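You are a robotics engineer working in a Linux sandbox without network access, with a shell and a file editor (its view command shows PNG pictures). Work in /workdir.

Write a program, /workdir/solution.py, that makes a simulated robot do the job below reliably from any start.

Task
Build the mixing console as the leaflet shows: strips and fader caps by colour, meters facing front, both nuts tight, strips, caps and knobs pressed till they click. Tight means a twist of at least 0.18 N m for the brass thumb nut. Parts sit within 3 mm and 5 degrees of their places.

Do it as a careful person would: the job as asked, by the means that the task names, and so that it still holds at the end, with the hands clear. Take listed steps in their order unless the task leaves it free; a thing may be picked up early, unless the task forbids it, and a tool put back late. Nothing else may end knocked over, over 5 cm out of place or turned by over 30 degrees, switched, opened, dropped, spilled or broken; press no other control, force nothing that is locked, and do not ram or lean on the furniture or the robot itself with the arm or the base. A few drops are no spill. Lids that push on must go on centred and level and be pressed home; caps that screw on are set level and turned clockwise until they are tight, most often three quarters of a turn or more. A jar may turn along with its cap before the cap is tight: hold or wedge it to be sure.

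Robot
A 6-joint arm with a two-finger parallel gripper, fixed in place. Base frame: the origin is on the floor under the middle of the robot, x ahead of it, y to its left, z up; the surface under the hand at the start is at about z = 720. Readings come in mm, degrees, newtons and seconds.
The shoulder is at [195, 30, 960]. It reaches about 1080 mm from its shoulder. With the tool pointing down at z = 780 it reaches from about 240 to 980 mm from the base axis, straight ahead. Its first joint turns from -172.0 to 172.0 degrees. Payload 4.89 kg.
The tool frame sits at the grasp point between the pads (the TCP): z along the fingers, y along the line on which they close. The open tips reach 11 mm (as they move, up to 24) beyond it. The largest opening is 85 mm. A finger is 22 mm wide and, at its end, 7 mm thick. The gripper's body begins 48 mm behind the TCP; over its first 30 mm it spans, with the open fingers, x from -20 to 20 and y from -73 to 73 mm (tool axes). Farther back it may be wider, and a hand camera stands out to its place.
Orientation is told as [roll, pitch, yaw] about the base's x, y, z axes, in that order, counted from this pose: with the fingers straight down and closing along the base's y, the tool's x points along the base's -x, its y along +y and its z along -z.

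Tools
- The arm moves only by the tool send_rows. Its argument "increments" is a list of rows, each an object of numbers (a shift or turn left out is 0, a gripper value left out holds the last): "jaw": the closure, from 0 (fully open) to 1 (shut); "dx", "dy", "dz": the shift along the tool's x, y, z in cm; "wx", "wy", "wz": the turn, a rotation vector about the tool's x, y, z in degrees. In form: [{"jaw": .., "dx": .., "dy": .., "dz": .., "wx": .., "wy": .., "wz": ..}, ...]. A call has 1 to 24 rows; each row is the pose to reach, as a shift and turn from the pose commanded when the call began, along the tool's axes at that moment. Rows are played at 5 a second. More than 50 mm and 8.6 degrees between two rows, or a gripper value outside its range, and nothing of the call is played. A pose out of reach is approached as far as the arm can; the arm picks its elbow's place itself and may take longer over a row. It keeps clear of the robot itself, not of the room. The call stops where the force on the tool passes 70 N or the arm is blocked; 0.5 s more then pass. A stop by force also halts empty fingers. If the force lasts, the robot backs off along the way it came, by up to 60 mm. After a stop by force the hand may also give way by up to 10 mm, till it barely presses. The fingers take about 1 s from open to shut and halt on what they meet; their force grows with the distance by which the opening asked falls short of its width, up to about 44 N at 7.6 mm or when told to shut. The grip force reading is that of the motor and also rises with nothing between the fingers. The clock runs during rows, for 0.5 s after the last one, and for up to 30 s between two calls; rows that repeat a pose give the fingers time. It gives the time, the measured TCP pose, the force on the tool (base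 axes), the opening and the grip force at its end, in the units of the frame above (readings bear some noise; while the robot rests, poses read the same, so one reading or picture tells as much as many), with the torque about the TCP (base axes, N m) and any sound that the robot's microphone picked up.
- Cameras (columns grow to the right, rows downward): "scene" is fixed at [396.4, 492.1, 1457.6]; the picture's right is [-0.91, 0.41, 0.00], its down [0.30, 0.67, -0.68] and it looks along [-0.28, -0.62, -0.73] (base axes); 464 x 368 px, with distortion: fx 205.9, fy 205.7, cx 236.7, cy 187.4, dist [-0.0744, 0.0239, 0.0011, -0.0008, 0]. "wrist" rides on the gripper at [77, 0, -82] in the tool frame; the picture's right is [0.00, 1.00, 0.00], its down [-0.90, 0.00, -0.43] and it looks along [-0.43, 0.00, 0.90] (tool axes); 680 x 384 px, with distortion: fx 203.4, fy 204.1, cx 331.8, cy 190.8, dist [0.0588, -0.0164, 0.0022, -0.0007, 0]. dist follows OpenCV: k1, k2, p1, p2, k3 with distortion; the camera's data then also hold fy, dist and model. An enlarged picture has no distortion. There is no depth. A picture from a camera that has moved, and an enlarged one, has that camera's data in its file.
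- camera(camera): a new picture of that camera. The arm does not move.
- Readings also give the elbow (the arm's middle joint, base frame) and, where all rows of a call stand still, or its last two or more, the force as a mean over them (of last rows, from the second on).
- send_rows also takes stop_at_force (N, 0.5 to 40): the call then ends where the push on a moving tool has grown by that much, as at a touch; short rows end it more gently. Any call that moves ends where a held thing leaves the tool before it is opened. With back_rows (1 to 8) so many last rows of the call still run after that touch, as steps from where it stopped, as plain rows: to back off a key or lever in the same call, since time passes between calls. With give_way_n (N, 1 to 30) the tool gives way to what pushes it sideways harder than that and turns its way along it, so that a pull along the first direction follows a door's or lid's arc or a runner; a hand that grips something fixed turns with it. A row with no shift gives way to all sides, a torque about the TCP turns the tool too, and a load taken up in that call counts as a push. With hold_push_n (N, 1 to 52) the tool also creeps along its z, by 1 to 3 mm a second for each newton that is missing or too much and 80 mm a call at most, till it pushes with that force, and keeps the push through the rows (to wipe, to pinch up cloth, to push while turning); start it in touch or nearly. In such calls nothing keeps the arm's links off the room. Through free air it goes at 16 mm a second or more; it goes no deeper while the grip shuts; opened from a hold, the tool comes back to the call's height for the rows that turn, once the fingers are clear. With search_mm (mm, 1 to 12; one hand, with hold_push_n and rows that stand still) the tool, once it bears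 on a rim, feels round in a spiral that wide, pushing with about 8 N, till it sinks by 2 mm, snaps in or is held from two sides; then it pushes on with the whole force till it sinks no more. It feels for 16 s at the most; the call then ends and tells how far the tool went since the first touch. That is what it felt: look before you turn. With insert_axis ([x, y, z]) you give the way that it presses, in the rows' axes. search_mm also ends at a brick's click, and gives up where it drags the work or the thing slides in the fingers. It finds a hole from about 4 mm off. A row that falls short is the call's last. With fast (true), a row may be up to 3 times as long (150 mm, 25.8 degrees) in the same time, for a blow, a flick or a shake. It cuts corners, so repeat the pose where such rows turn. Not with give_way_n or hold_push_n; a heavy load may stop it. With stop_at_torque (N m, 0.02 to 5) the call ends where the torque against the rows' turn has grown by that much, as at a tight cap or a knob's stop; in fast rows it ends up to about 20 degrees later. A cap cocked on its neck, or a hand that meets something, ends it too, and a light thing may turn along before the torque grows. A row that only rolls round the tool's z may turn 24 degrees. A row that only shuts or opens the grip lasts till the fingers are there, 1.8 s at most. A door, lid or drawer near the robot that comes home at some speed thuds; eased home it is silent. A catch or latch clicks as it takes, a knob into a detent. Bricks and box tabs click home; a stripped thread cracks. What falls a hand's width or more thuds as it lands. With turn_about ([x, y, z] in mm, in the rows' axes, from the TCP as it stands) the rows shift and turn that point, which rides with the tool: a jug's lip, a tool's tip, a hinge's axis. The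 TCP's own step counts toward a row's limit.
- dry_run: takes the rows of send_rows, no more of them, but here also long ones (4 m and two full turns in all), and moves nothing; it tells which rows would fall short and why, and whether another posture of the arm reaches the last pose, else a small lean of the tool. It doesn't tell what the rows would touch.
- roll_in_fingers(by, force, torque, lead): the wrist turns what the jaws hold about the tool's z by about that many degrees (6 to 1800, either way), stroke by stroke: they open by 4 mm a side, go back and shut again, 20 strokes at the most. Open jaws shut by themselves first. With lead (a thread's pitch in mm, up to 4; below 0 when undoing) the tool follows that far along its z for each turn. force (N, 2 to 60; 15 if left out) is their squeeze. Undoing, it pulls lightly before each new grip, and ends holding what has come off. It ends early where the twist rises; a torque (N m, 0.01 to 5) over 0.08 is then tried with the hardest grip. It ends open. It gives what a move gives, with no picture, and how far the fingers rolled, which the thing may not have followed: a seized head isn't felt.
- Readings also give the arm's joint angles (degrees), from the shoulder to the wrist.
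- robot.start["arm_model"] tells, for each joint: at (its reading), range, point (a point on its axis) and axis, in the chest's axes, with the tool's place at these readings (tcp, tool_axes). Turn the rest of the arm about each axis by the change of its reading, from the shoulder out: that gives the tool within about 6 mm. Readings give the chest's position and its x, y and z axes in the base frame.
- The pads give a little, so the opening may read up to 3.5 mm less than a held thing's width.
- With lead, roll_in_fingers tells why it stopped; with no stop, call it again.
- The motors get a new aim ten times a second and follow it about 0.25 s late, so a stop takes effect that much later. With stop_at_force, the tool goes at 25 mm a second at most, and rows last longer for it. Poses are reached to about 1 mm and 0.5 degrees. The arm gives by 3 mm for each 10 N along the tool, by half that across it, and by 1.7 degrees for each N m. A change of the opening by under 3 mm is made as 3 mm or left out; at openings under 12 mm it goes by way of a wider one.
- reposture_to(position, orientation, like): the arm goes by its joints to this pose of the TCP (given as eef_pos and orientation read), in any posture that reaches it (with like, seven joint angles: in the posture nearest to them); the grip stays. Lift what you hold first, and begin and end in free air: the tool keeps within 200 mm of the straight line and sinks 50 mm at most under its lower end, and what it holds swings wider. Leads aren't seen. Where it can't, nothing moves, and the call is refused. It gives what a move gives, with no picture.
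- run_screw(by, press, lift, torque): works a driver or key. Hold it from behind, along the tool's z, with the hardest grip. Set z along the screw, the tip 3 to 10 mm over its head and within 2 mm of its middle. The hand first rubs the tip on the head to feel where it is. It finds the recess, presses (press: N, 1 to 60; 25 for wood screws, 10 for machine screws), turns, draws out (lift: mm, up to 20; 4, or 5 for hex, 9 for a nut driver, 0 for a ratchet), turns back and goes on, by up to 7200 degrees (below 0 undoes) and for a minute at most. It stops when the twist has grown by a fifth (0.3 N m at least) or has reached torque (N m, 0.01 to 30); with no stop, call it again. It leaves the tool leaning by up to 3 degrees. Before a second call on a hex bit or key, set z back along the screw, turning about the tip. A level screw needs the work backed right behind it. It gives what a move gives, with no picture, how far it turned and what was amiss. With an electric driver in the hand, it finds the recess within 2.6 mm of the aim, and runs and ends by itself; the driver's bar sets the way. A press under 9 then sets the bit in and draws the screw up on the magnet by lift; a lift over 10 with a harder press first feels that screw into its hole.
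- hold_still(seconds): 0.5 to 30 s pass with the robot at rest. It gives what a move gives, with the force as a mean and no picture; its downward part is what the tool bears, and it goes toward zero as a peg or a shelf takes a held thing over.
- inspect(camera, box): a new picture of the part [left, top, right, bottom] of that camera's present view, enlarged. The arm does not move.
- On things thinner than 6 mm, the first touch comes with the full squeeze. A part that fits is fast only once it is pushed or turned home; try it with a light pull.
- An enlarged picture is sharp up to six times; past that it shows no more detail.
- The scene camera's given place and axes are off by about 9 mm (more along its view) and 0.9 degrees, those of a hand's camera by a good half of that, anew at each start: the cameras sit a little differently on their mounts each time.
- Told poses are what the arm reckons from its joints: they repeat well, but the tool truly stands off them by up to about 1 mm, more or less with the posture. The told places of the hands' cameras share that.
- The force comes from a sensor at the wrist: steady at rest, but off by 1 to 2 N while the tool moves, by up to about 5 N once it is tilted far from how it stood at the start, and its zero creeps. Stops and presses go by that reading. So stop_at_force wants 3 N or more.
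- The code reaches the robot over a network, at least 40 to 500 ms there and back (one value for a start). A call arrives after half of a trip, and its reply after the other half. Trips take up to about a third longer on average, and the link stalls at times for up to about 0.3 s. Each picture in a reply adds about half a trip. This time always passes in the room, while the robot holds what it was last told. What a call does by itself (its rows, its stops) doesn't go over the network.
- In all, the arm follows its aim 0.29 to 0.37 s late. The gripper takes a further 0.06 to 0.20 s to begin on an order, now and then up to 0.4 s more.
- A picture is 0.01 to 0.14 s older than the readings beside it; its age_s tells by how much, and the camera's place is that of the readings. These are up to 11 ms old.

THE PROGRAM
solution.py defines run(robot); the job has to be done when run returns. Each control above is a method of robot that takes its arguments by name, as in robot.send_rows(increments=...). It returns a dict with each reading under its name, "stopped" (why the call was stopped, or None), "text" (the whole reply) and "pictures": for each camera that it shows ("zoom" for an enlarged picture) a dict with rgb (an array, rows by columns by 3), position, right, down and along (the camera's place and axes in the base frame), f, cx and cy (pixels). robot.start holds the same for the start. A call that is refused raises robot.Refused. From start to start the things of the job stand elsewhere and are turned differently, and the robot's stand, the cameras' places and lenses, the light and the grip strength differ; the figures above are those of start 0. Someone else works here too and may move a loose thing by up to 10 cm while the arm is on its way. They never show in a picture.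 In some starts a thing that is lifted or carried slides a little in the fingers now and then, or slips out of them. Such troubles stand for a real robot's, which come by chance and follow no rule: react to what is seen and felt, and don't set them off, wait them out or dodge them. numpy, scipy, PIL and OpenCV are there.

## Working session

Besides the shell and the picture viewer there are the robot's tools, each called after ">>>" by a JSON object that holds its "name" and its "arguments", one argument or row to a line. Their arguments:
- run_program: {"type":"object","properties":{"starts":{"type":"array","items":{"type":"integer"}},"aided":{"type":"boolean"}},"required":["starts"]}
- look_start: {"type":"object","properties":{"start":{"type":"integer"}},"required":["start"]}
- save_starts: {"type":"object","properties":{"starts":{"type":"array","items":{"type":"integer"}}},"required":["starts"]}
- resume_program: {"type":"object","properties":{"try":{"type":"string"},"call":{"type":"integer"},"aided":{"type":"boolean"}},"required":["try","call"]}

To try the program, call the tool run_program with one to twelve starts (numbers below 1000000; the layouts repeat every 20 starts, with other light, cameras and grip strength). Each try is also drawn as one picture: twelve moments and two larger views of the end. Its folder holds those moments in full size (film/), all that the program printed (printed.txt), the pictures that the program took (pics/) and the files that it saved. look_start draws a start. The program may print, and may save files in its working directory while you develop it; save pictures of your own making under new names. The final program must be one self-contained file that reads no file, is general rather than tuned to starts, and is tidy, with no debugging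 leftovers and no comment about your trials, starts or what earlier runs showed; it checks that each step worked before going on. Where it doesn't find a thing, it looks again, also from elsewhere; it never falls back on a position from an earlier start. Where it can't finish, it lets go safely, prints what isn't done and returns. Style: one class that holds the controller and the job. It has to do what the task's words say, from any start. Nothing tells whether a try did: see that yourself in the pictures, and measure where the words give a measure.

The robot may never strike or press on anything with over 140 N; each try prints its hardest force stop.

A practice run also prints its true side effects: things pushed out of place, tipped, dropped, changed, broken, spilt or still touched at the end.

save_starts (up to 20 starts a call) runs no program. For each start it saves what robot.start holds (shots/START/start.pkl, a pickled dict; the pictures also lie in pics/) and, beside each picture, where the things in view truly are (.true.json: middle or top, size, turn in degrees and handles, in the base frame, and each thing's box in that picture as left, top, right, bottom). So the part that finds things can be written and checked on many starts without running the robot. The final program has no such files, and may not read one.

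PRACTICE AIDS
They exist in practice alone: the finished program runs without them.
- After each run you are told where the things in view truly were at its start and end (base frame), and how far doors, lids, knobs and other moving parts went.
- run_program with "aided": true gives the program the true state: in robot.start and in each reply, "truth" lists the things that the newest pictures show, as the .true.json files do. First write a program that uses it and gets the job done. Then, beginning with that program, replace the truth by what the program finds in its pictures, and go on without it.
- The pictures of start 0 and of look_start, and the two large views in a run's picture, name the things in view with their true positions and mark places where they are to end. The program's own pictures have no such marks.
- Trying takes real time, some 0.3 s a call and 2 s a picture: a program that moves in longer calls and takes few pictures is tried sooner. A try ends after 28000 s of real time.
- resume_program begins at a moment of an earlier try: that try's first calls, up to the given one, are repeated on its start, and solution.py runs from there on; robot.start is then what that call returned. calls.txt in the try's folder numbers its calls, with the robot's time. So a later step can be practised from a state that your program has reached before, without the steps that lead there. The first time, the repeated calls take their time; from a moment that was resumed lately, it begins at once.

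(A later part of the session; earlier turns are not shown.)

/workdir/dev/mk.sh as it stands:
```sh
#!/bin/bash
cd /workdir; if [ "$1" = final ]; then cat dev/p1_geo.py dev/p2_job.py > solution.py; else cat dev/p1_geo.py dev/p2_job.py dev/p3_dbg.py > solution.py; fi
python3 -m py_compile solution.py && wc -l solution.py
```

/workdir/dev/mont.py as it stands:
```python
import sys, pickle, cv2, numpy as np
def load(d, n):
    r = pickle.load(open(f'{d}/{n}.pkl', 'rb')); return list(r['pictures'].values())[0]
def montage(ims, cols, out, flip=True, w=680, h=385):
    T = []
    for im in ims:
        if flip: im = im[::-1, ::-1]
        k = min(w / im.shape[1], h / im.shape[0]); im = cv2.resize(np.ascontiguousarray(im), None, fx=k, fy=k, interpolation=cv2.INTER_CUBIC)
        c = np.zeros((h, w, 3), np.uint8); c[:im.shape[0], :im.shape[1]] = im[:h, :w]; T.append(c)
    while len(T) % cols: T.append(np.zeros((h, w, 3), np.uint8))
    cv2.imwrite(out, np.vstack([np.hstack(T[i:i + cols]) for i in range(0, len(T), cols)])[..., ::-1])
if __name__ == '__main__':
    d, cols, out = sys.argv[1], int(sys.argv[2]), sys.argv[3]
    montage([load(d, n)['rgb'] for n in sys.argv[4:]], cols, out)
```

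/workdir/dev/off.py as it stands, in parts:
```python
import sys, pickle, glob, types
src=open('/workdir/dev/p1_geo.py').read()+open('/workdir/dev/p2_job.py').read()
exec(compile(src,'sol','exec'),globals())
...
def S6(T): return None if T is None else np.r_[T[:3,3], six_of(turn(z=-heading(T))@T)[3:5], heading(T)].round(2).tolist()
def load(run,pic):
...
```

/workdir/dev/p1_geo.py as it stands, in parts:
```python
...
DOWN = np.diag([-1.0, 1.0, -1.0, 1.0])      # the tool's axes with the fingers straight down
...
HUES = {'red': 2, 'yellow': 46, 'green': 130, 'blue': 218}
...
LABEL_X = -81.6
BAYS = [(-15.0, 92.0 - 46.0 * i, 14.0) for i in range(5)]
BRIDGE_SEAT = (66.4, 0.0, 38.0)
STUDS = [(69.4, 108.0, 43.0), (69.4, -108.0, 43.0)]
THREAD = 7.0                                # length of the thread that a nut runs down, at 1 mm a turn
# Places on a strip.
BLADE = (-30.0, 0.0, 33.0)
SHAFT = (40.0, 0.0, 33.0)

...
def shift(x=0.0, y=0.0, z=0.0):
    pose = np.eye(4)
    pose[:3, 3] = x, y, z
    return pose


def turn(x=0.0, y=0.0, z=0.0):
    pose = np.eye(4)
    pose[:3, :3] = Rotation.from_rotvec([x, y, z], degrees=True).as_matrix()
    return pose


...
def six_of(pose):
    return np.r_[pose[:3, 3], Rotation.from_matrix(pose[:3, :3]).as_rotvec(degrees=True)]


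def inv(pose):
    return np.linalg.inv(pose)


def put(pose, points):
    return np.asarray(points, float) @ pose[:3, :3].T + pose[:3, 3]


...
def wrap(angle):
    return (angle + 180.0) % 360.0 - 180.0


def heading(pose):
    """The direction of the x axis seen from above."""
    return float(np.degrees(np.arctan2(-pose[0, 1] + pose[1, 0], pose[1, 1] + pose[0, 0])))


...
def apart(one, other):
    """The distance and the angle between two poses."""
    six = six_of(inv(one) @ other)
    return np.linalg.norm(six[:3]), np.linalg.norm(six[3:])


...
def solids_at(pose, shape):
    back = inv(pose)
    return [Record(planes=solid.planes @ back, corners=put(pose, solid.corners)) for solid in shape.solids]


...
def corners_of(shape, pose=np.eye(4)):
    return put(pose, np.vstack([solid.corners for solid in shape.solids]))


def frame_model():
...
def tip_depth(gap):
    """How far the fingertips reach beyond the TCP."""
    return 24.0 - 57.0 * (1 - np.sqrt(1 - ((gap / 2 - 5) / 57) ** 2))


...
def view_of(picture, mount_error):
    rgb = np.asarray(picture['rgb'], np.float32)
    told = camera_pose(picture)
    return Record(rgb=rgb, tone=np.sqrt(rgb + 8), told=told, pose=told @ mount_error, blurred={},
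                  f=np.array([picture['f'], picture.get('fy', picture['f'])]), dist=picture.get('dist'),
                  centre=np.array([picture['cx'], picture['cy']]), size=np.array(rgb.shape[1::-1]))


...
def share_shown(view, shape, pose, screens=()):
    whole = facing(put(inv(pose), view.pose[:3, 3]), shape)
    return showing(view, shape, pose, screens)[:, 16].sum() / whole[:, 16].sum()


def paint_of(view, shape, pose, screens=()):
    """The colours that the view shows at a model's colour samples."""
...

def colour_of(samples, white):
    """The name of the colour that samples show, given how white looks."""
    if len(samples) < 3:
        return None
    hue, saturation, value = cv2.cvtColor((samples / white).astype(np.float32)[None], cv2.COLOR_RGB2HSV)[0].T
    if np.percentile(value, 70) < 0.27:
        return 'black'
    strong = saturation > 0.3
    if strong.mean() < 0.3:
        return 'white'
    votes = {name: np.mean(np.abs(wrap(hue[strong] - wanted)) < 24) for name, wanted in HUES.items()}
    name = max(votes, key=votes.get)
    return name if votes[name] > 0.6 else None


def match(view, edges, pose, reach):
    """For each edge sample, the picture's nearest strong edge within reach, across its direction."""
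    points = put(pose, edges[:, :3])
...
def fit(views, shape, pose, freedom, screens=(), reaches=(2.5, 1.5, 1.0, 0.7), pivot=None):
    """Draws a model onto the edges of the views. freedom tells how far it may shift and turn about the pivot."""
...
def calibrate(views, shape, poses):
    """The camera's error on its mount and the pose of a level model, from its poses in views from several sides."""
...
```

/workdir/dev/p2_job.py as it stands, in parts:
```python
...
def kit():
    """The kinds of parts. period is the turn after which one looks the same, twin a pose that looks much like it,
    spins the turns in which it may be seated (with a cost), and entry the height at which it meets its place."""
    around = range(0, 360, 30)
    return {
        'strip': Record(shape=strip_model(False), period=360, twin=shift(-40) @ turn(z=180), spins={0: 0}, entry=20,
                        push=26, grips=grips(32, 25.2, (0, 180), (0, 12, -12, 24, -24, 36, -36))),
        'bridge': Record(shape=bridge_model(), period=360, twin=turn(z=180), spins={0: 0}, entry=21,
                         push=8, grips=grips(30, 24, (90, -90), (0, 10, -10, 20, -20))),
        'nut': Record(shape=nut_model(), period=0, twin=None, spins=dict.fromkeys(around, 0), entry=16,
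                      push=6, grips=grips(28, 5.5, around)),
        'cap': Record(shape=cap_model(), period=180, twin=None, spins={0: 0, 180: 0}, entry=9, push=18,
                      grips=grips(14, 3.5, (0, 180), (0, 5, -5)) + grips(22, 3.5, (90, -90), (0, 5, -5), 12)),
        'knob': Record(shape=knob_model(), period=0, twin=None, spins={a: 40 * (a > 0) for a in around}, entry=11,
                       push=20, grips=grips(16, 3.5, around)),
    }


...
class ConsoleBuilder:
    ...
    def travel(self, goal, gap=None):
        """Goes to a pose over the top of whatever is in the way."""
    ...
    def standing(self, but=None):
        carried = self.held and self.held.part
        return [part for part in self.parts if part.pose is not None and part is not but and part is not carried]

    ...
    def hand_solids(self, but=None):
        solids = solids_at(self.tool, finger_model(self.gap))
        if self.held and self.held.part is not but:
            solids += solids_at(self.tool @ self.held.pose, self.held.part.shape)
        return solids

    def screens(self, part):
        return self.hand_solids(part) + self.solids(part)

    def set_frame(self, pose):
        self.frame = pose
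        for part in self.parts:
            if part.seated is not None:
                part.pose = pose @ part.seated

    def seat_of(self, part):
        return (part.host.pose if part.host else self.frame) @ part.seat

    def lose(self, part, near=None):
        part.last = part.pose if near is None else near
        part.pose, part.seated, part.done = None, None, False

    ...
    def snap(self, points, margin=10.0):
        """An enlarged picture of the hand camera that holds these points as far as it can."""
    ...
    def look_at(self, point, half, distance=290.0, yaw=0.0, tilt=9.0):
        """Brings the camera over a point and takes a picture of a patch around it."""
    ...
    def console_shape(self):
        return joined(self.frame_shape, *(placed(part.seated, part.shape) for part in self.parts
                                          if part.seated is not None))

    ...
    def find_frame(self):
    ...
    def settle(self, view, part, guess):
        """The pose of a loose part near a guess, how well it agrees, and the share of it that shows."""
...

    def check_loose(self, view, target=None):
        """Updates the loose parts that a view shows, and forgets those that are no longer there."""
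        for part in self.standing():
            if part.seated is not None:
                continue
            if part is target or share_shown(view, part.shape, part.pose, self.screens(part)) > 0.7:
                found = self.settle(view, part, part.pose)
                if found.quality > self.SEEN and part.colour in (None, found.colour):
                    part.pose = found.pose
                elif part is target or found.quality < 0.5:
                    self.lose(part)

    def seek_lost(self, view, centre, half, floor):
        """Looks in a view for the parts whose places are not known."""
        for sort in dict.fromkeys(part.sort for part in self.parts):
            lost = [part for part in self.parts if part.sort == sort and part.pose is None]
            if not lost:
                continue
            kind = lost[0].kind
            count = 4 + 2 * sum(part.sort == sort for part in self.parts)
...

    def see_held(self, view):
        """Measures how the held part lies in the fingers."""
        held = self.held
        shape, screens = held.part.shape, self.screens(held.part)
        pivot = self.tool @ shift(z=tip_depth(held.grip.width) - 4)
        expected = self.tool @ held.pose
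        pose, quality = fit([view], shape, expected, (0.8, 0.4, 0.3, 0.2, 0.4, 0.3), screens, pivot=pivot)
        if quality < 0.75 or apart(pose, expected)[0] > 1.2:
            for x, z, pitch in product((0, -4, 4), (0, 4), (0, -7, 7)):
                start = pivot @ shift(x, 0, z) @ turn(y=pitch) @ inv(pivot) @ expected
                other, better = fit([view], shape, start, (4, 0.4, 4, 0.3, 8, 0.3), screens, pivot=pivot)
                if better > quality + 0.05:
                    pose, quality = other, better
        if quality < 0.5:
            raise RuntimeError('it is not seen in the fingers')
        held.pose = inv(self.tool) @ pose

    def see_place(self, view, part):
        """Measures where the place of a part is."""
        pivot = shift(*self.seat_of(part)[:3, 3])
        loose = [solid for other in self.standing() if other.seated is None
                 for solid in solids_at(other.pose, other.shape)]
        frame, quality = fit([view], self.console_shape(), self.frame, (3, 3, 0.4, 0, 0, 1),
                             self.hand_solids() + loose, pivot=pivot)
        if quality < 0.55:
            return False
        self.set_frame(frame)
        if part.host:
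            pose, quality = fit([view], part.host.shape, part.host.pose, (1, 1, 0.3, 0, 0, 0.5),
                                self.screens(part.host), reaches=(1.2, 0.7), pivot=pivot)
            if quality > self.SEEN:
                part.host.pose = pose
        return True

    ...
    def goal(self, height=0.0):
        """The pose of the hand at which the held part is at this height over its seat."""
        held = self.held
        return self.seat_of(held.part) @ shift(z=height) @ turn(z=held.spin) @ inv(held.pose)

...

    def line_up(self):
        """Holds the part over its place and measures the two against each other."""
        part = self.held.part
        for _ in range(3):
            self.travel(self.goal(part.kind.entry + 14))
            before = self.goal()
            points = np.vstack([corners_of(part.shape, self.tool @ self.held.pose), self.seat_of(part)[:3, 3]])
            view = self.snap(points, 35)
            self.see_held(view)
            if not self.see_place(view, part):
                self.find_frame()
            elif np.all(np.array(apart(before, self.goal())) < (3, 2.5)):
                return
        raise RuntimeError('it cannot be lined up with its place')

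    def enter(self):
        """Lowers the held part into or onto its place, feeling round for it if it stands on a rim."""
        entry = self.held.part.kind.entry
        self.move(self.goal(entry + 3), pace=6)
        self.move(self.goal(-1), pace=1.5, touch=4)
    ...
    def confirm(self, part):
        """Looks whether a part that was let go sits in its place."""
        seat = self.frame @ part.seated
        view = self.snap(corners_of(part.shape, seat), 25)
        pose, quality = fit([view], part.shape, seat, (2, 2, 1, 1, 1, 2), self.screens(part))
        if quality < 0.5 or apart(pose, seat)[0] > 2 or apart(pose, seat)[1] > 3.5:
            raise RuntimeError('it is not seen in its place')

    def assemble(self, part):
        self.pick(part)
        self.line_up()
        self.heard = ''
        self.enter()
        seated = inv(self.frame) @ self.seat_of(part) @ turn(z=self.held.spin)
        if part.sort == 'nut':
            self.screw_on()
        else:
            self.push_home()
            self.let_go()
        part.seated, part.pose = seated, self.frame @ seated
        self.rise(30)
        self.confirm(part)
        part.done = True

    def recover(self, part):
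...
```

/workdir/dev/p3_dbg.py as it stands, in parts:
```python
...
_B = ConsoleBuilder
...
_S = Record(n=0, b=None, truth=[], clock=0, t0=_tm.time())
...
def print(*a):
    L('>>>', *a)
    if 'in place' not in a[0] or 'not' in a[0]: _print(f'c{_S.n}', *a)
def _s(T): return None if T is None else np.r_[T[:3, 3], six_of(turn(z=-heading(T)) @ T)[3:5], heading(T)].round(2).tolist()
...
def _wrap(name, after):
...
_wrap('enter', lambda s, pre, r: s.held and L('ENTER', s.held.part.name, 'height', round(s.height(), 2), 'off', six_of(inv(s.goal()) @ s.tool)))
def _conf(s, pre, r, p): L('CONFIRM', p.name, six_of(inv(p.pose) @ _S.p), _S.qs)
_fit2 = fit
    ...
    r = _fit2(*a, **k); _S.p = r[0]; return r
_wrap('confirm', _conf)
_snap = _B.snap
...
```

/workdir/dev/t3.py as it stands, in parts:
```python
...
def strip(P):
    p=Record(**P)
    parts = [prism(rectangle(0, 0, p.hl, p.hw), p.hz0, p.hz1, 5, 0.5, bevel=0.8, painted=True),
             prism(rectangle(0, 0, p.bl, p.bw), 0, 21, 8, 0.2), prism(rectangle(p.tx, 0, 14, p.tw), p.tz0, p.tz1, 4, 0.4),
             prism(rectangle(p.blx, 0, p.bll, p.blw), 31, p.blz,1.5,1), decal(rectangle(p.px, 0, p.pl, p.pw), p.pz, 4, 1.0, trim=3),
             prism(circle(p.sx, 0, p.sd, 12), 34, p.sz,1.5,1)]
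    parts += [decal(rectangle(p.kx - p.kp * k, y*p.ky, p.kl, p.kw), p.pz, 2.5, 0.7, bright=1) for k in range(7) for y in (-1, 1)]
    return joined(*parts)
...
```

```bash
cd /workdir; python3 - <<'E'
import sys; sys.path.insert(0,'dev')
from off import *
P=pickle.load(open('runs/015_start0/z.pkl','rb')); E=np.load('dev/E0.npy'); F=frame_model()
for p in P:
    v=view_of(p,E); T,q=fit([v],F,shift(630,-170,748.5),(3,3,0,0,0,0))
    print(round(p['f'],1),p['cx'],p['cy'],p.get('fy'),v.size,np.round(p['along'],3),S6(T)[:3],round(q,2))
E
grep 'send_rows' runs/014_start0/log.txt | awk 'NR>12' | head -0; python3 - <<'E'
import re,numpy as np
# landing error of the move that follows PLACE
L=open('/workdir/runs/014_start0/log.txt').read().split('\n')
for i,l in enumerate(L):
    if ' PLACE ' in l:
        print(l.split('PLACE')[1].split('frame')[0], l.split('seat')[1].split('nominal')[0]); 
        for k in (-3,1,2): print('     ',L[i+k][:110])
        if i>330: break
E
```

```text
203.4 331.8 190.8 204.1 [680 384] [ 0.27  0.   -0.96] [629.77, -169.96, 748.5] 0.85
195.0 320.2 196.4 None [680 385] [ 0.27  0.   -0.96] [629.78, -169.87, 748.5] 0.88
309.6 341.7 280.6 None [680 385] [ 0.27  0.   -0.96] [630.03, -169.8, 748.5] 0.92
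473.1 343.3 386.2 None [680 385] [ 0.27  0.   -0.96] [630.08, -169.82, 748.5] 0.92
885.8 558.1 765.8 None [680 385] [ 0.27  0.   -0.96] [630.0, -170.0, 748.5] 0.0
891.5 7.6 769.2 None [680 385] [ 0.27  0.   -0.96] [630.0, -170.0, 748.5] 0.0
608.2 673.0 268.3 None [680 385] [ 0.27  0.   -0.96] [630.25, -169.71, 748.5] 0.93
608.2 -41.7 268.3 None [680 385] [ 0.27  0.   -0.96] [629.94, -169.69, 748.5] 0.97
 red strip   [614.84, -77.87, 762.16, 0.0, 0.0, 0.13] 
      [  54.1 c27]    send_rows {'stop_at_force': 8} [615.0, -78.1, 844.8] [-0.2, 0.0, 0.0] F [-0.1, -0.3, 0.3] g 32
      [  55.9 c29]    send_rows  [615.2, -78.2, 833.9] [-0.2, 0.0, 0.0] F [-0.1, -1.0, -0.2] g 32.0 
      [  60.2 c30]    send_rows {'stop_at_force': 4} [615.0, -78.1, 811.7] [-0.2, 0.0, 0.0] F [-0.9, -1.1, 1.5] g 32
 yellow strip   [615.18, -123.86, 762.21, 0.0, 0.0, 0.16] 
      [  80.6 c44]    send_rows {'stop_at_force': 8} [615.3, -123.9, 844.6] [-0.1, -0.1, 0.5] F [-0.5, -0.2, -0.2] g
      [  82.4 c46]    send_rows  [615.2, -123.8, 834.0] [-0.1, -0.1, 0.5] F [0.2, -0.7, -0.4] g 32.0 
      [  86.8 c47]    send_rows {'stop_at_force': 4} [615.2, -124.0, 812.2] [-0.1, -0.1, 0.0] F [-0.6, -1.2, 1.2] g 
 green strip   [615.05, -170.14, 762.51, 0.0, 0.0, 0.17] 
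      [ 109.8 c61]    send_rows {'stop_at_force': 8} [615.6, -169.5, 845.6] [0.1, 0.0, 0.0] F [-1.1, -0.4, -0.5] g 3
      [ 111.6 c63]    send_rows  [615.6, -169.8, 834.2] [-0.1, -0.5, 0.5] F [-1.5, -0.7, -0.6] g 32.0 
      [ 116.0 c64]    send_rows {'stop_at_force': 4} [615.3, -170.0, 812.3] [-0.1, -0.5, 0.5] F [-1.1, -0.7, 1.4] g 
 blue strip   [615.29, -215.85, 762.72, 0.0, 0.0, 0.17] 
      [ 138.1 c78]    send_rows {'stop_at_force': 8} [614.5, -216.3, 844.9] [0.1, 0.1, 0.4] F [-0.8, -1.0, -0.2] g 3
      [ 140.0 c80]    send_rows  [615.4, -216.7, 833.9] [0.1, 0.1, 0.4] F [-0.2, -0.6, -0.2] g 32.0 
      [ 144.4 c81]    send_rows {'stop_at_force': 4} [614.6, -216.2, 811.4] [0.1, 0.1, -0.1] F [-0.2, -0.9, 0.9] g 3
 white strip   [615.2, -262.19, 762.57, 0.0, 0.0, 0.17] 
      [ 168.1 c95]    send_rows {'stop_at_force': 8} [616.0, -261.6, 845.7] [0.2, 0.1, 0.0] F [0.1, -0.8, -0.4] g 32
      [ 170.0 c97]    send_rows  [616.7, -262.0, 834.3] [0.2, 0.1, 0.0] F [-0.4, -0.5, -0.3] g 32.0 
      [ 172.2 c98]    send_rows {'stop_at_force': 4} [616.1, -261.9, 828.3] [0.2, 0.1, -0.1] F [-0.5, -1.3, -0.1] g 
 meter bridge   [696.64, -169.73, 786.53, 0.0, 0.0, 0.2] 
      [ 198.3 c112]    send_rows  [696.0, -170.1, 868.5] [0.2, -0.1, -89.8] F [-0.9, -0.7, -2.3] g 30.1 
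      [ 200.9 c114]    send_rows  [697.6, -169.8, 856.0] [0.2, -0.1, -89.8] F [-0.9, -0.9, -1.0] g 30.1 
      [ 205.2 c115]    send_rows {'stop_at_force': 4} [698.2, -169.9, 834.5] [-0.3, 0.1, -90.3] F [-0.4, -0.4, -1.4]
 meter bridge   [696.59, -170.36, 786.67, 0.0, 0.0, 0.02] 
      [ 240.8 c132]    send_rows  [696.1, -170.4, 868.4] [0.0, 0.2, 90.3] F [-0.3, -0.9, -1.5] g 30.1 
      [ 243.1 c134]    send_rows  [697.4, -170.1, 857.4] [-0.2, -0.3, 89.8] F [-0.9, -1.1, -1.4] g 30.1 
      [ 247.9 c135]    send_rows {'stop_at_force': 4} [697.7, -170.5, 834.3] [-0.3, 0.3, 89.9] F [-0.3, -0.5, -2.2] 
 left nut   [700.31, -62.61, 792.02, 0.0, 0.0, -0.08] 
      [ 273.5 c150]    send_rows {'stop_at_force': 8} [700.4, -62.4, 850.3] [0.2, -0.1, 0.0] F [-0.9, -0.1, 0.8] g 2
      [ 275.4 c152]    send_rows  [701.4, -62.8, 839.9] [0.2, -0.2, 0.0] F [-1.1, -0.8, -0.1] g 28.2 
      [ 277.2 c153]    send_rows {'stop_at_force': 4} [701.6, -62.9, 836.5] [0.2, -0.2, 0.0] F [-1.2, -0.3, 0.2] g 2
 right nut   [700.06, -277.12, 792.33, 0.0, 0.0, 0.24] 
      [ 462.7 c168]    send_rows  [700.6, -278.8, 851.7] [0.2, 0.1, 0.2] F [-0.8, -1.0, -0.3] g 28.2 
      [ 464.5 c170]    send_rows  [700.7, -278.0, 840.7] [0.2, 0.1, 0.2] F [-0.5, -1.4, 0.1] g 28.2 
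      [ 467.4 c171]    send_rows {'stop_at_force': 4} [700.5, -277.2, 828.1] [0.2, 0.1, 0.2] F [-1.8, 0.3, 0.2] g 28
 red fader cap   [585.55, -77.7, 796.15, 0.0, 0.0, 0.23] 
      [ 652.4 c185]    send_rows  [585.8, -77.4, 846.7] [0.0, 0.0, 0.0] F [-0.4, -0.8, -0.2] g 14.1 
      [ 654.2 c187]    send_rows  [585.4, -78.3, 835.5] [-0.1, 0.0, 0.4] F [-1.0, 0.0, 0.8] g 14.1 
      [ 657.1 c188]    send_rows {'stop_at_force': 4} [585.9, -78.2, 823.5] [-0.1, 0.0, 0.4] F [-1.4, -0.4, 0.9] g 1
 yellow fader cap   [585.75, -124.1, 796.03, 0.0, 0.0, 0.26] 
      [ 677.3 c201]    send_rows  [586.3, -123.5, 846.2] [0.2, 0.0, 0.3] F [0.0, -0.8, 0.3] g 14.1 
      [ 679.3 c203]    send_rows  [587.3, -124.3, 835.3] [0.1, 0.0, 0.3] F [-0.3, -0.4, -0.7] g 14.1 
      [ 682.2 c204]    send_rows {'stop_at_force': 4} [586.3, -124.2, 823.7] [0.2, 0.1, -0.2] F [0.3, -0.7, 0.6] g 1
```

```bash
cd /workdir; python3 - <<'E'
import sys; sys.path.insert(0,'dev')
from off import *
from mont import load as ld
P=pickle.load(open('runs/015_start0/z.pkl','rb')); F=frame_model()
for off in (0,-.5):
    V=[view_of(ld('runs/005_start0',f'F{i}'),np.eye(4)) for i in range(11)]
    for v in V: v.centre=v.centre+off
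    poses=[fit([v],F,shift(630,-170,748),(20,20,20,3,3,5),reaches=(10,7,4,2.5,1.5,.8))[0] for v in V]
    E,T,err=calibrate(V,F,poses); print(off,six_of(E),S6(T),err)
    for p in P:
        v=view_of(p,E); v.centre=v.centre+off; U,q=fit([v],F,shift(630,-170,748.5),(3,3,0,0,0,0))
        if q: print('  ',round(p['f'],1),S6(U)[:3],round(q,2))
E
```

```text
0 [ 1.09 -1.6   5.55  0.16 -0.19 -0.25] [629.94, -169.99, 748.39, 0.0, 0.0, 0.15] 0.21094116044176286
   203.4 [629.74, -169.96, 748.5] 0.86
   195.0 [629.75, -169.89, 748.5] 0.88
   309.6 [630.01, -169.78, 748.5] 0.92
   473.1 [630.08, -169.81, 748.5] 0.9
   608.2 [630.24, -169.7, 748.5] 0.92
   608.2 [629.9, -169.68, 748.5] 0.97
-0.5 [ 0.88 -1.81  5.62  0.17 -0.19 -0.29] [629.94, -169.99, 748.36, 0.0, 0.0, 0.2] 0.20802869649007913
   203.4 [629.98, -169.7, 748.5] 0.84
   195.0 [630.03, -169.52, 748.5] 0.87
   309.6 [630.08, -169.65, 748.5] 0.88
   473.1 [630.04, -169.85, 748.5] 0.85
   608.2 [630.2, -169.7, 748.5] 0.9
   608.2 [629.78, -169.74, 748.5] 0.96
```

```bash
cd /workdir; cat > dev/ed.py <<'E'
def sub(path, *pairs):
    s=open(path).read()
    for a,b in zip(pairs[::2],pairs[1::2]):
        assert s.count(a)==1,(s.count(a),a)
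        s=s.replace(a,b)
    open(path,'w').write(s)
def method(name,new,path='/workdir/dev/p2_job.py'):
    """replace the method/function `name` by new text"""
    import re
    s=open(path).read()
    m=re.search(r'^( *)def '+name+r'\(.*?(?=\n\n+ {0,4}(?:def |# -----|class |@)|\Z)',s,re.S|re.M)
    ind=len(m.group(1)); start=m.start()
    e=re.search(r'\n\n+ {0,%d}(?:def |# -----|class |@)'%ind,s[start:])
    end=start+e.start() if e else len(s)
    open(path,'w').write(s[:start]+new.strip('\n')+s[end:]+('' if e else '\n'))
P1,P2,P3='/workdir/dev/p1_geo.py','/workdir/dev/p2_job.py','/workdir/dev/p3_dbg.py'
E
python3 - <<'E'
import sys; sys.path.insert(0,'dev')
from ed import *
sub(P1,"92.0 - 46.0 * i, 14.0)","92.0 - 46.0 * i, 14.4)","BLADE = (-30.0, 0.0, 33.0)","BLADE = (-30.0, 0.0, 32.6)","SHAFT = (40.0, 0.0, 33.0)","SHAFT = (40.0, 0.0, 32.6)",
 "BRIDGE_SEAT = (66.4, 0.0, 38.0)","BRIDGE_SEAT = (66.6, 0.0, 38.2)","STUDS = [(69.4, 108.0, 43.0), (69.4, -108.0, 43.0)]","STUDS = [(69.6, 108.0, 43.4), (69.6, -108.0, 43.4)]")
method('colour_of','''
def colour_of(samples, white):
    """The name of the colour that samples show, given how white looks. Glare may wash out most of them."""
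    if len(samples) < 3:
        return None
    hue, saturation, value = cv2.cvtColor((samples / white).astype(np.float32)[None], cv2.COLOR_RGB2HSV)[0].T
    if np.percentile(value, 70) < 0.2:
        return None
    tinted = saturation > 0.38
    if tinted.mean() < 0.15:
        tinted = saturation > 0.16
        if tinted.mean() < 0.6:
            return 'white'
    votes = {name: np.mean(np.abs(wrap(hue[tinted] - wanted)) < 24) for name, wanted in HUES.items()}
    name = max(votes, key=votes.get)
    return name if votes[name] > 0.6 else None
''',P1)
method('grips','''
def grips(width, tips, yaws, offsets=(0,), cost=0.0, middle=0.0):
    """Ways to hold a part across a width, with the fingertips at a height over its foot."""
    return [Record(width=width, cost=cost + 0.6 * abs(along),
                   pose=shift(middle) @ turn(z=yaw) @ shift(along, 0, tips + tip_depth(width)) @ DOWN)
            for yaw in yaws for along in offsets]
''')
sub(P2,"grips=grips(30, 24, (90, -90), (0, 10, -10, 20, -20))","grips=grips(30, 24, (90, -90), (0, 10, -10, 20, -20), middle=1)")
method('check_loose','''
    def check_loose(self, view, target=None):
        """Updates the loose parts that a view shows, and forgets those that are no longer there."""
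        loose = [part for part in self.standing() if part.seated is None]
        for part in loose:
            if part is not target and share_shown(view, part.shape, part.pose, self.screens(part)) < 0.7:
                continue
            found = self.settle(view, part, part.pose)
            if found.quality < 0.5:
                self.lose(part)
                continue
            part.pose = found.pose
            if part is target and part.colour not in (None, found.colour):
                owners = [other for other in loose if other.sort == part.sort and other.colour == found.colour]
                self.lose(part)
                for owner in owners:
                    part.pose, owner.pose = owner.pose, found.pose
                return
''')
method('line_up','''
    def line_up(self):
        """Holds the part over its place and measures the two against each other."""
        part = self.held.part
        for _ in range(3):
            self.travel(self.goal(part.kind.entry + 14))
            before = self.goal()
            corners = corners_of(part.shape, self.tool @ self.held.pose)
            views = [self.snap(np.vstack([corners, self.seat_of(part)[:3, 3]]), 35)]
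            if part.sort == 'bridge':
                hole = min(put(self.frame, STUDS), key=lambda stud: np.linalg.norm(stud - views[0].pose[:3, 3]))
                views.append(self.snap([hole, hole + (part.kind.entry + 14) * Z], 35))
            self.see_held(views)
            if not self.see_place(views, part):
                self.find_frame()
            elif np.all(np.array(apart(before, self.goal())) < (3, 2.5)):
                return
        raise RuntimeError('it cannot be lined up with its place')
''')
sub(P2,"def see_held(self, view):","def see_held(self, views):","fit([view], shape, expected,","fit(views, shape, expected,","fit([view], shape, start, (4, 0.4","fit(views, shape, start, (4, 0.4",
 "def see_place(self, view, part):","def see_place(self, views, part):","fit([view], self.console_shape(), self.frame,","fit(views, self.console_shape(), self.frame,","fit([view], part.host.shape","fit(views, part.host.shape")
method('confirm','''
    def sits(self, part, view):
        """Whether a view shows a part in its place; if so, its pose on the frame is noted."""
        place = self.seat_of(part) @ turn(z=wrap(heading(part.pose) - heading(self.seat_of(part))) * (part.kind.period < 360))
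        freedom = (1, 1, 0, 0, 0, 1.5 * (part.kind.period > 0))
        pose, quality = fit([view], part.shape, place, freedom, self.screens(part))
        if quality < 0.5 or np.any(np.array(apart(pose, place)) > (2.2, 3.5)):
            return False
        part.pose, part.seated = pose, inv(self.frame) @ pose
        return True

    def review(self, parts):
        """Looks at the console from above, and from other sides if need be. Parts not seen in place count as lost."""
        unseen = list(parts)
        for yaw, tilt in ((0, 10), (60, -5), (-60, 0)):
            view = self.look_at(put(self.frame, (0, 0, 45)), (100, 140), 220, heading(self.frame) + yaw, tilt)
            if not self.see_frame([view], shift(*self.frame[:3, 3])):
                self.find_frame()
                continue
            unseen = [part for part in unseen if not self.sits(part, view)]
            if not unseen:
                return
        for part in unseen:
            self.lose(part)
''')
method('see_place','''
    def see_frame(self, views, pivot):
        """Measures the frame's pose, by itself and by the parts on it."""
        loose = [solid for part in self.standing() if part.seated is None for solid in solids_at(part.pose, part.shape)]
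        frame, quality = fit(views, self.console_shape(), self.frame, (3, 3, 0.4, 0, 0, 1),
                             self.hand_solids() + loose, pivot=pivot)
        if quality > 0.55:
            self.set_frame(frame)
        return quality > 0.55

    def see_place(self, views, part):
        """Measures where the place of a part is."""
        pivot = shift(*self.seat_of(part)[:3, 3])
        if not self.see_frame(views, pivot):
            return False
        if part.host:
            pose, quality = fit(views, part.host.shape, part.host.pose, (1, 1, 0.3, 0, 0, 0.5),
                                self.screens(part.host), reaches=(1.2, 0.7), pivot=pivot)
            if quality > self.SEEN:
                part.host.pose = pose
        return True
''')
sub(P2,"""        self.confirm(part)
        part.done = True
""","""        if part.sort == 'bridge' or not self.sits(part, self.snap(corners_of(part.shape, part.pose), 25)):
            self.review([part])
        if part.seated is None:
            raise RuntimeError('it is not seen in its place')
        part.done = True
""","""                        if part.seated is not None:
                            break
""","""""","""                else:
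                    return
""","""                else:
                    return
            self.review([part for part in self.parts if part.done])
""")
sub(P3,"""def _conf(s, pre, r, p): L('CONFIRM', p.name, six_of(inv(p.pose) @ _S.p), _S.qs)""","""def _conf(s, pre, r, p, v): L('SITS', r, p.name, _s(inv(s.seat_of(p)) @ _S.p), _S.qs)""","_wrap('confirm', _conf)","_wrap('sits', _conf)\n_wrap('see_frame', lambda s, pre, r, *a: L('see_frame', _s(s.frame), _S.qs))\n_mv = _B.move\ndef _mv2(s, goal, *a, **k):\n    r = _mv(s, goal, *a, **k)\n    if s.held: L('      landed', r, (s.tool - goal)[:3, 3], six_of(inv(goal) @ s.tool)[3:])\n    return r\n_B.move = _mv2")
E
dev/mk.sh; python3 - <<'E'
import sys; sys.path.insert(0,'dev')
from off import *
import glob
for f in sorted(glob.glob('runs/014*/v*.pkl'))[7:]:
    n=int(f[-7:-4]); b,v=load('014',n)
    for p in b.standing():
        if p.colour and share_shown(v,p.shape,p.pose,b.screens(p))>.7:
            c=colour_of(paint_of(v,p.shape,p.pose,b.screens(p)),b.white)
            if c!=p.colour: print(n,p.name,c)
E
```

```text
1186 solution.py
38 green strip None
```

>>> {"name": "run_program", "arguments": {
  "starts": [21,22,23,24,25,26],
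  "aided": true
}}

```text
start 21: the program ran to its end; ended at 1012 s after 329 calls; force stops 0; side effects: none; picture: runs/016_start21/film.png
truly, at the start (base frame, mm): meter bridge middle [697.0, -558.0, 769.0], turned -90.0 degrees; red channel strip middle [587.0, 15.0, 770.0], turned -90.0 degrees; yellow channel strip middle [599.0, -85.0, 770.0], turned -90.0 degrees; green channel strip middle [587.0, 115.0, 770.0], turned -90.0 degrees; blue channel strip middle [599.0, -35.0, 770.0], turned -90.0 degrees; white main strip middle [587.0, 65.0, 769.0], turned -90.0 degrees; brass thumb nut middle [632.0, -495.0, 755.0], turned -90.0 degrees; brass thumb nut middle [632.0, -565.0, 755.0], turned -90.0 degrees; red fader cap middle [515.0, -555.0, 754.0], turned -102.0 degrees; yellow fader cap middle [515.0, -455.0, 754.0], turned -96.0 degrees; green fader cap middle [515.0, -655.0, 754.0], turned -90.0 degrees; blue fader cap middle [515.0, -505.0, 754.0], turned -84.0 degrees; white fader cap middle [515.0, -605.0, 754.0], turned -78.0 degrees; gain knob middle [575.0, -460.0, 755.0], turned -90.0 degrees; gain knob middle [575.0, -510.0, 755.0], turned -40.0 degrees; gain knob middle [575.0, -560.0, 755.0], turned 10.0 degrees
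truly, at the end (base frame, mm): meter bridge middle [648.0, -269.0, 807.0], turned -90.0 degrees; red channel strip middle [573.0, -178.0, 784.0], turned -90.0 degrees; yellow channel strip middle [573.0, -224.0, 784.0], turned -90.0 degrees; green channel strip middle [573.0, -270.0, 784.0], turned -90.0 degrees; blue channel strip middle [573.0, -316.0, 784.0], turned -90.0 degrees; white main strip middle [573.0, -362.0, 783.0], turned -90.0 degrees; brass thumb nut middle [650.0, -378.0, 799.0], turned -121.0 degrees; brass thumb nut middle [650.0, -162.0, 799.0], turned -109.0 degrees; red fader cap middle [536.0, -178.0, 802.0], turned -90.0 degrees; yellow fader cap middle [536.0, -224.0, 802.0], turned -90.0 degrees; green fader cap middle [536.0, -270.0, 802.0], turned -90.0 degrees; blue fader cap middle [536.0, -316.0, 802.0], turned -90.0 degrees; white fader cap middle [536.0, -362.0, 802.0], turned -90.0 degrees; gain knob middle [606.0, -316.0, 803.0], turned -90.0 degrees; gain knob middle [606.0, -270.0, 803.0], turned -87.0 degrees; gain knob middle [606.0, -178.0, 803.0], turned -89.0 degrees
c65 green strip: it slipped out of the fingers
clock 1011.8 calls 329 cpu 21 real 576

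start 22: the program ran to its end; ended at 890 s after 345 calls; force stops 0; side effects: none; picture: runs/016_start22/film.png
truly, at the start (base frame, mm): meter bridge middle [697.0, -408.0, 769.0], turned -90.0 degrees; red channel strip middle [587.0, 165.0, 770.0], turned -90.0 degrees; yellow channel strip middle [599.0, 65.0, 770.0], turned -90.0 degrees; green channel strip middle [587.0, 265.0, 770.0], turned -90.0 degrees; blue channel strip middle [599.0, 115.0, 770.0], turned -90.0 degrees; white main strip middle [587.0, 215.0, 769.0], turned -90.0 degrees; brass thumb nut middle [632.0, -345.0, 755.0], turned -90.0 degrees; brass thumb nut middle [632.0, -415.0, 755.0], turned -90.0 degrees; red fader cap middle [515.0, -405.0, 754.0], turned -102.0 degrees; yellow fader cap middle [515.0, -305.0, 754.0], turned -96.0 degrees; green fader cap middle [515.0, -505.0, 754.0], turned -90.0 degrees; blue fader cap middle [515.0, -355.0, 754.0], turned -84.0 degrees; white fader cap middle [515.0, -455.0, 754.0], turned -78.0 degrees; gain knob middle [575.0, -310.0, 755.0], turned -90.0 degrees; gain knob middle [575.0, -360.0, 755.0], turned -40.0 degrees; gain knob middle [575.0, -410.0, 755.0], turned 10.0 degrees
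truly, at the end (base frame, mm): meter bridge middle [649.0, -121.0, 807.0], turned -90.0 degrees; red channel strip middle [574.0, -28.0, 784.0], turned -90.0 degrees; yellow channel strip middle [574.0, -74.0, 784.0], turned -90.0 degrees; green channel strip middle [574.0, -120.0, 784.0], turned -90.0 degrees; blue channel strip middle [574.0, -166.0, 784.0], turned -90.0 degrees; white main strip middle [574.0, -212.0, 783.0], turned -90.0 degrees; brass thumb nut middle [651.0, -228.0, 799.0], turned -111.0 degrees; brass thumb nut middle [651.0, -12.0, 799.0], turned -109.0 degrees; red fader cap middle [537.0, -28.0, 802.0], turned -90.0 degrees; yellow fader cap middle [537.0, -74.0, 802.0], turned -90.0 degrees; green fader cap middle [537.0, -120.0, 802.0], turned -91.0 degrees; blue fader cap middle [537.0, -166.0, 802.0], turned -90.0 degrees; white fader cap middle [537.0, -212.0, 802.0], turned -91.0 degrees; gain knob middle [607.0, -166.0, 803.0], turned -91.0 degrees; gain knob middle [607.0, -121.0, 803.0], turned -88.0 degrees; gain knob middle [607.0, -28.0, 803.0], turned -89.0 degrees
c84 blue strip: it does not go home
clock 890.3 calls 345 cpu 19 real 541

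start 23: the program ran to its end; ended at 859 s after 313 calls; force stops 0; side effects: none; picture: runs/016_start23/film.png
truly, at the start (base frame, mm): meter bridge middle [597.0, -508.0, 769.0], turned -90.0 degrees; red channel strip middle [487.0, 65.0, 770.0], turned -90.0 degrees; yellow channel strip middle [499.0, -35.0, 770.0], turned -90.0 degrees; green channel strip middle [487.0, 165.0, 770.0], turned -90.0 degrees; blue channel strip middle [499.0, 15.0, 770.0], turned -90.0 degrees; white main strip middle [487.0, 115.0, 769.0], turned -90.0 degrees; brass thumb nut middle [532.0, -445.0, 755.0], turned -90.0 degrees; brass thumb nut middle [532.0, -515.0, 755.0], turned -90.0 degrees; red fader cap middle [415.0, -505.0, 754.0], turned -102.0 degrees; yellow fader cap middle [415.0, -405.0, 754.0], turned -96.0 degrees; green fader cap middle [415.0, -605.0, 754.0], turned -90.0 degrees; blue fader cap middle [415.0, -455.0, 754.0], turned -84.0 degrees; white fader cap middle [415.0, -555.0, 754.0], turned -78.0 degrees; gain knob middle [475.0, -410.0, 755.0], turned -90.0 degrees; gain knob middle [475.0, -460.0, 755.0], turned -40.0 degrees; gain knob middle [475.0, -510.0, 755.0], turned 10.0 degrees
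truly, at the end (base frame, mm): meter bridge middle [549.0, -220.0, 807.0], turned -90.0 degrees; red channel strip middle [473.0, -128.0, 784.0], turned -90.0 degrees; yellow channel strip middle [473.0, -174.0, 784.0], turned -90.0 degrees; green channel strip middle [474.0, -220.0, 784.0], turned -90.0 degrees; blue channel strip middle [474.0, -266.0, 784.0], turned -90.0 degrees; white main strip middle [474.0, -312.0, 783.0], turned -90.0 degrees; brass thumb nut middle [550.0, -112.0, 799.0], turned -119.0 degrees; brass thumb nut middle [551.0, -328.0, 799.0], turned -120.0 degrees; red fader cap middle [436.0, -128.0, 802.0], turned -89.0 degrees; yellow fader cap middle [436.0, -174.0, 802.0], turned -90.0 degrees; green fader cap middle [437.0, -221.0, 802.0], turned -89.0 degrees; blue fader cap middle [437.0, -266.0, 802.0], turned -89.0 degrees; white fader cap middle [437.0, -313.0, 802.0], turned -90.0 degrees; gain knob middle [507.0, -266.0, 803.0], turned -89.0 degrees; gain knob middle [507.0, -220.0, 803.0], turned -86.0 degrees; gain knob middle [506.0, -128.0, 803.0], turned -88.0 degrees
clock 859.0 calls 313 cpu 17 real 502

start 24: the program ran to its end; ended at 120 s after 48 calls; force stops 0; side effects: none; picture: runs/016_start24/film.png
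truly, at the start (base frame, mm): meter bridge middle [647.0, -558.0, 769.0], turned -90.0 degrees; red channel strip middle [537.0, 15.0, 770.0], turned -90.0 degrees; yellow channel strip middle [549.0, -85.0, 770.0], turned -90.0 degrees; green channel strip middle [537.0, 115.0, 770.0], turned -90.0 degrees; blue channel strip middle [549.0, -35.0, 770.0], turned -90.0 degrees; white main strip middle [537.0, 65.0, 769.0], turned -90.0 degrees; brass thumb nut middle [582.0, -495.0, 755.0], turned -90.0 degrees; brass thumb nut middle [582.0, -565.0, 755.0], turned -90.0 degrees; red fader cap middle [465.0, -555.0, 754.0], turned -102.0 degrees; yellow fader cap middle [465.0, -455.0, 754.0], turned -96.0 degrees; green fader cap middle [465.0, -655.0, 754.0], turned -90.0 degrees; blue fader cap middle [465.0, -505.0, 754.0], turned -84.0 degrees; white fader cap middle [465.0, -605.0, 754.0], turned -78.0 degrees; gain knob middle [525.0, -460.0, 755.0], turned -90.0 degrees; gain knob middle [525.0, -510.0, 755.0], turned -40.0 degrees; gain knob middle [525.0, -560.0, 755.0], turned 10.0 degrees
truly, at the end (base frame, mm): meter bridge middle [647.0, -558.0, 769.0], turned -90.0 degrees; red channel strip middle [537.0, 15.0, 770.0], turned -90.0 degrees; yellow channel strip middle [549.0, -85.0, 770.0], turned -90.0 degrees; green channel strip middle [537.0, 115.0, 770.0], turned -90.0 degrees; blue channel strip middle [549.0, -35.0, 770.0], turned -90.0 degrees; white main strip middle [537.0, 65.0, 769.0], turned -90.0 degrees; brass thumb nut middle [582.0, -495.0, 755.0], turned -90.0 degrees; brass thumb nut middle [582.0, -565.0, 755.0], turned -90.0 degrees; red fader cap middle [465.0, -555.0, 754.0], turned -102.0 degrees; yellow fader cap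 middle [465.0, -455.0, 754.0], turned -96.0 degrees; green fader cap middle [465.0, -655.0, 754.0], turned -90.0 degrees; blue fader cap middle [465.0, -505.0, 754.0], turned -84.0 degrees; white fader cap middle [465.0, -605.0, 754.0], turned -78.0 degrees; gain knob middle [525.0, -460.0, 755.0], turned -90.0 degrees; gain knob middle [525.0, -510.0, 755.0], turned -40.0 degrees; gain knob middle [525.0, -560.0, 755.0], turned 10.0 degrees
Traceback (most recent call last):
  File "solution.py", line 1184, in run
    try: _run(_Robot(robot))
         ~~~~^^^^^^^^^^^^^^^
  File "solution.py", line 1102, in run
    ConsoleBuilder(robot).build()
    ~~~~~~~~~~~~~~~~~~~~~~~~~~~^^
  File "solution.py", line 1084, in build
    self.find(self.parts)
    ~~~~~~~~~^^^^^^^^^^^^
  File "solution.py", line 863, in find
    raise RuntimeError('not everything is to be seen')
RuntimeError: not everything is to be seen

clock 120.1 calls 48 cpu 34 real 88

start 25: the program ran to its end; ended at 117 s after 48 calls; force stops 0; side effects: none; picture: runs/016_start25/film.png
truly, at the start (base frame, mm): meter bridge middle [647.0, -558.0, 769.0], turned -90.0 degrees; red channel strip middle [537.0, 15.0, 770.0], turned -90.0 degrees; yellow channel strip middle [549.0, -85.0, 770.0], turned -90.0 degrees; green channel strip middle [537.0, 115.0, 770.0], turned -90.0 degrees; blue channel strip middle [549.0, -35.0, 770.0], turned -90.0 degrees; white main strip middle [537.0, 65.0, 769.0], turned -90.0 degrees; brass thumb nut middle [582.0, -495.0, 755.0], turned -90.0 degrees; brass thumb nut middle [582.0, -565.0, 755.0], turned -90.0 degrees; red fader cap middle [465.0, -555.0, 754.0], turned -102.0 degrees; yellow fader cap middle [465.0, -455.0, 754.0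], turned -96.0 degrees; green fader cap middle [465.0, -655.0, 754.0], turned -90.0 degrees; blue fader cap middle [465.0, -505.0, 754.0], turned -84.0 degrees; white fader cap middle [465.0, -605.0, 754.0], turned -78.0 degrees; gain knob middle [525.0, -460.0, 755.0], turned -90.0 degrees; gain knob middle [525.0, -510.0, 755.0], turned -40.0 degrees; gain knob middle [525.0, -560.0, 755.0], turned 10.0 degrees
truly, at the end (base frame, mm): meter bridge middle [647.0, -558.0, 769.0], turned -90.0 degrees; red channel strip middle [537.0, 15.0, 770.0], turned -90.0 degrees; yellow channel strip middle [549.0, -85.0, 770.0], turned -90.0 degrees; green channel strip middle [537.0, 115.0, 770.0], turned -90.0 degrees; blue channel strip middle [549.0, -35.0, 770.0], turned -90.0 degrees; white main strip middle [537.0, 65.0, 769.0], turned -90.0 degrees; brass thumb nut middle [582.0, -495.0, 755.0], turned -90.0 degrees; brass thumb nut middle [582.0, -565.0, 755.0], turned -90.0 degrees; red fader cap middle [465.0, -555.0, 754.0], turned -102.0 degrees; yellow fader cap middle [465.0, -455.0, 754.0], turned -96.0 degrees; green fader cap middle [465.0, -655.0, 754.0], turned -90.0 degrees; blue fader cap middle [465.0, -505.0, 754.0], turned -84.0 degrees; white fader cap middle [465.0, -605.0, 754.0], turned -78.0 degrees; gain knob middle [525.0, -460.0, 755.0], turned -90.0 degrees; gain knob middle [525.0, -510.0, 755.0], turned -40.0 degrees; gain knob middle [525.0, -560.0, 755.0], turned 10.0 degrees
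Traceback (most recent call last):
  File "solution.py", line 1184, in run
    try: _run(_Robot(robot))
         ~~~~^^^^^^^^^^^^^^^
  File "solution.py", line 1102, in run
    ConsoleBuilder(robot).build()
    ~~~~~~~~~~~~~~~~~~~~~~~~~~~^^
  File "solution.py", line 1084, in build
    self.find(self.parts)
    ~~~~~~~~~^^^^^^^^^^^^
  File "solution.py", line 863, in find
    raise RuntimeError('not everything is to be seen')
RuntimeError: not everything is to be seen

clock 116.8 calls 48 cpu 30 real 77

start 26: the program ran to its end; ended at 867 s after 335 calls; force stops 0; side effects: none; picture: runs/016_start26/film.png
truly, at the start (base frame, mm): meter bridge middle [697.0, -508.0, 769.0], turned -90.0 degrees; red channel strip middle [587.0, 65.0, 770.0], turned -90.0 degrees; yellow channel strip middle [599.0, -35.0, 770.0], turned -90.0 degrees; green channel strip middle [587.0, 165.0, 770.0], turned -90.0 degrees; blue channel strip middle [599.0, 15.0, 770.0], turned -90.0 degrees; white main strip middle [587.0, 115.0, 769.0], turned -90.0 degrees; brass thumb nut middle [632.0, -445.0, 755.0], turned -90.0 degrees; brass thumb nut middle [632.0, -515.0, 755.0], turned -90.0 degrees; red fader cap middle [515.0, -505.0, 754.0], turned -102.0 degrees; yellow fader cap middle [515.0, -405.0, 754.0], turned -96.0 degrees; green fader cap middle [515.0, -605.0, 754.0], turned -90.0 degrees; blue fader cap middle [515.0, -455.0, 754.0], turned -84.0 degrees; white fader cap middle [515.0, -555.0, 754.0], turned -78.0 degrees; gain knob middle [575.0, -410.0, 755.0], turned -90.0 degrees; gain knob middle [575.0, -460.0, 755.0], turned -40.0 degrees; gain knob middle [575.0, -510.0, 755.0], turned 10.0 degrees
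truly, at the end (base frame, mm): meter bridge middle [647.0, -220.0, 807.0], turned -89.0 degrees; red channel strip middle [572.0, -128.0, 784.0], turned -89.0 degrees; yellow channel strip middle [573.0, -174.0, 784.0], turned -90.0 degrees; green channel strip middle [573.0, -220.0, 784.0], turned -90.0 degrees; blue channel strip middle [573.0, -266.0, 784.0], turned -90.0 degrees; white main strip middle [573.0, -312.0, 783.0], turned -90.0 degrees; brass thumb nut middle [650.0, -328.0, 799.0], turned -108.0 degrees; brass thumb nut middle [649.0, -112.0, 799.0], turned -117.0 degrees; red fader cap middle [535.0, -128.0, 802.0], turned -89.0 degrees; yellow fader cap middle [536.0, -174.0, 802.0], turned -89.0 degrees; green fader cap middle [536.0, -220.0, 802.0], turned -89.0 degrees; blue fader cap middle [536.0, -266.0, 802.0], turned -89.0 degrees; white fader cap middle [536.0, -312.0, 802.0], turned -89.0 degrees; gain knob middle [606.0, -266.0, 803.0], turned -89.0 degrees; gain knob middle [606.0, -220.0, 803.0], turned -90.0 degrees; gain knob middle [605.0, -128.0, 803.0], turned -91.0 degrees
c76 blue strip: it slipped out of the fingers
clock 866.6 calls 335 cpu 22 real 525
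```

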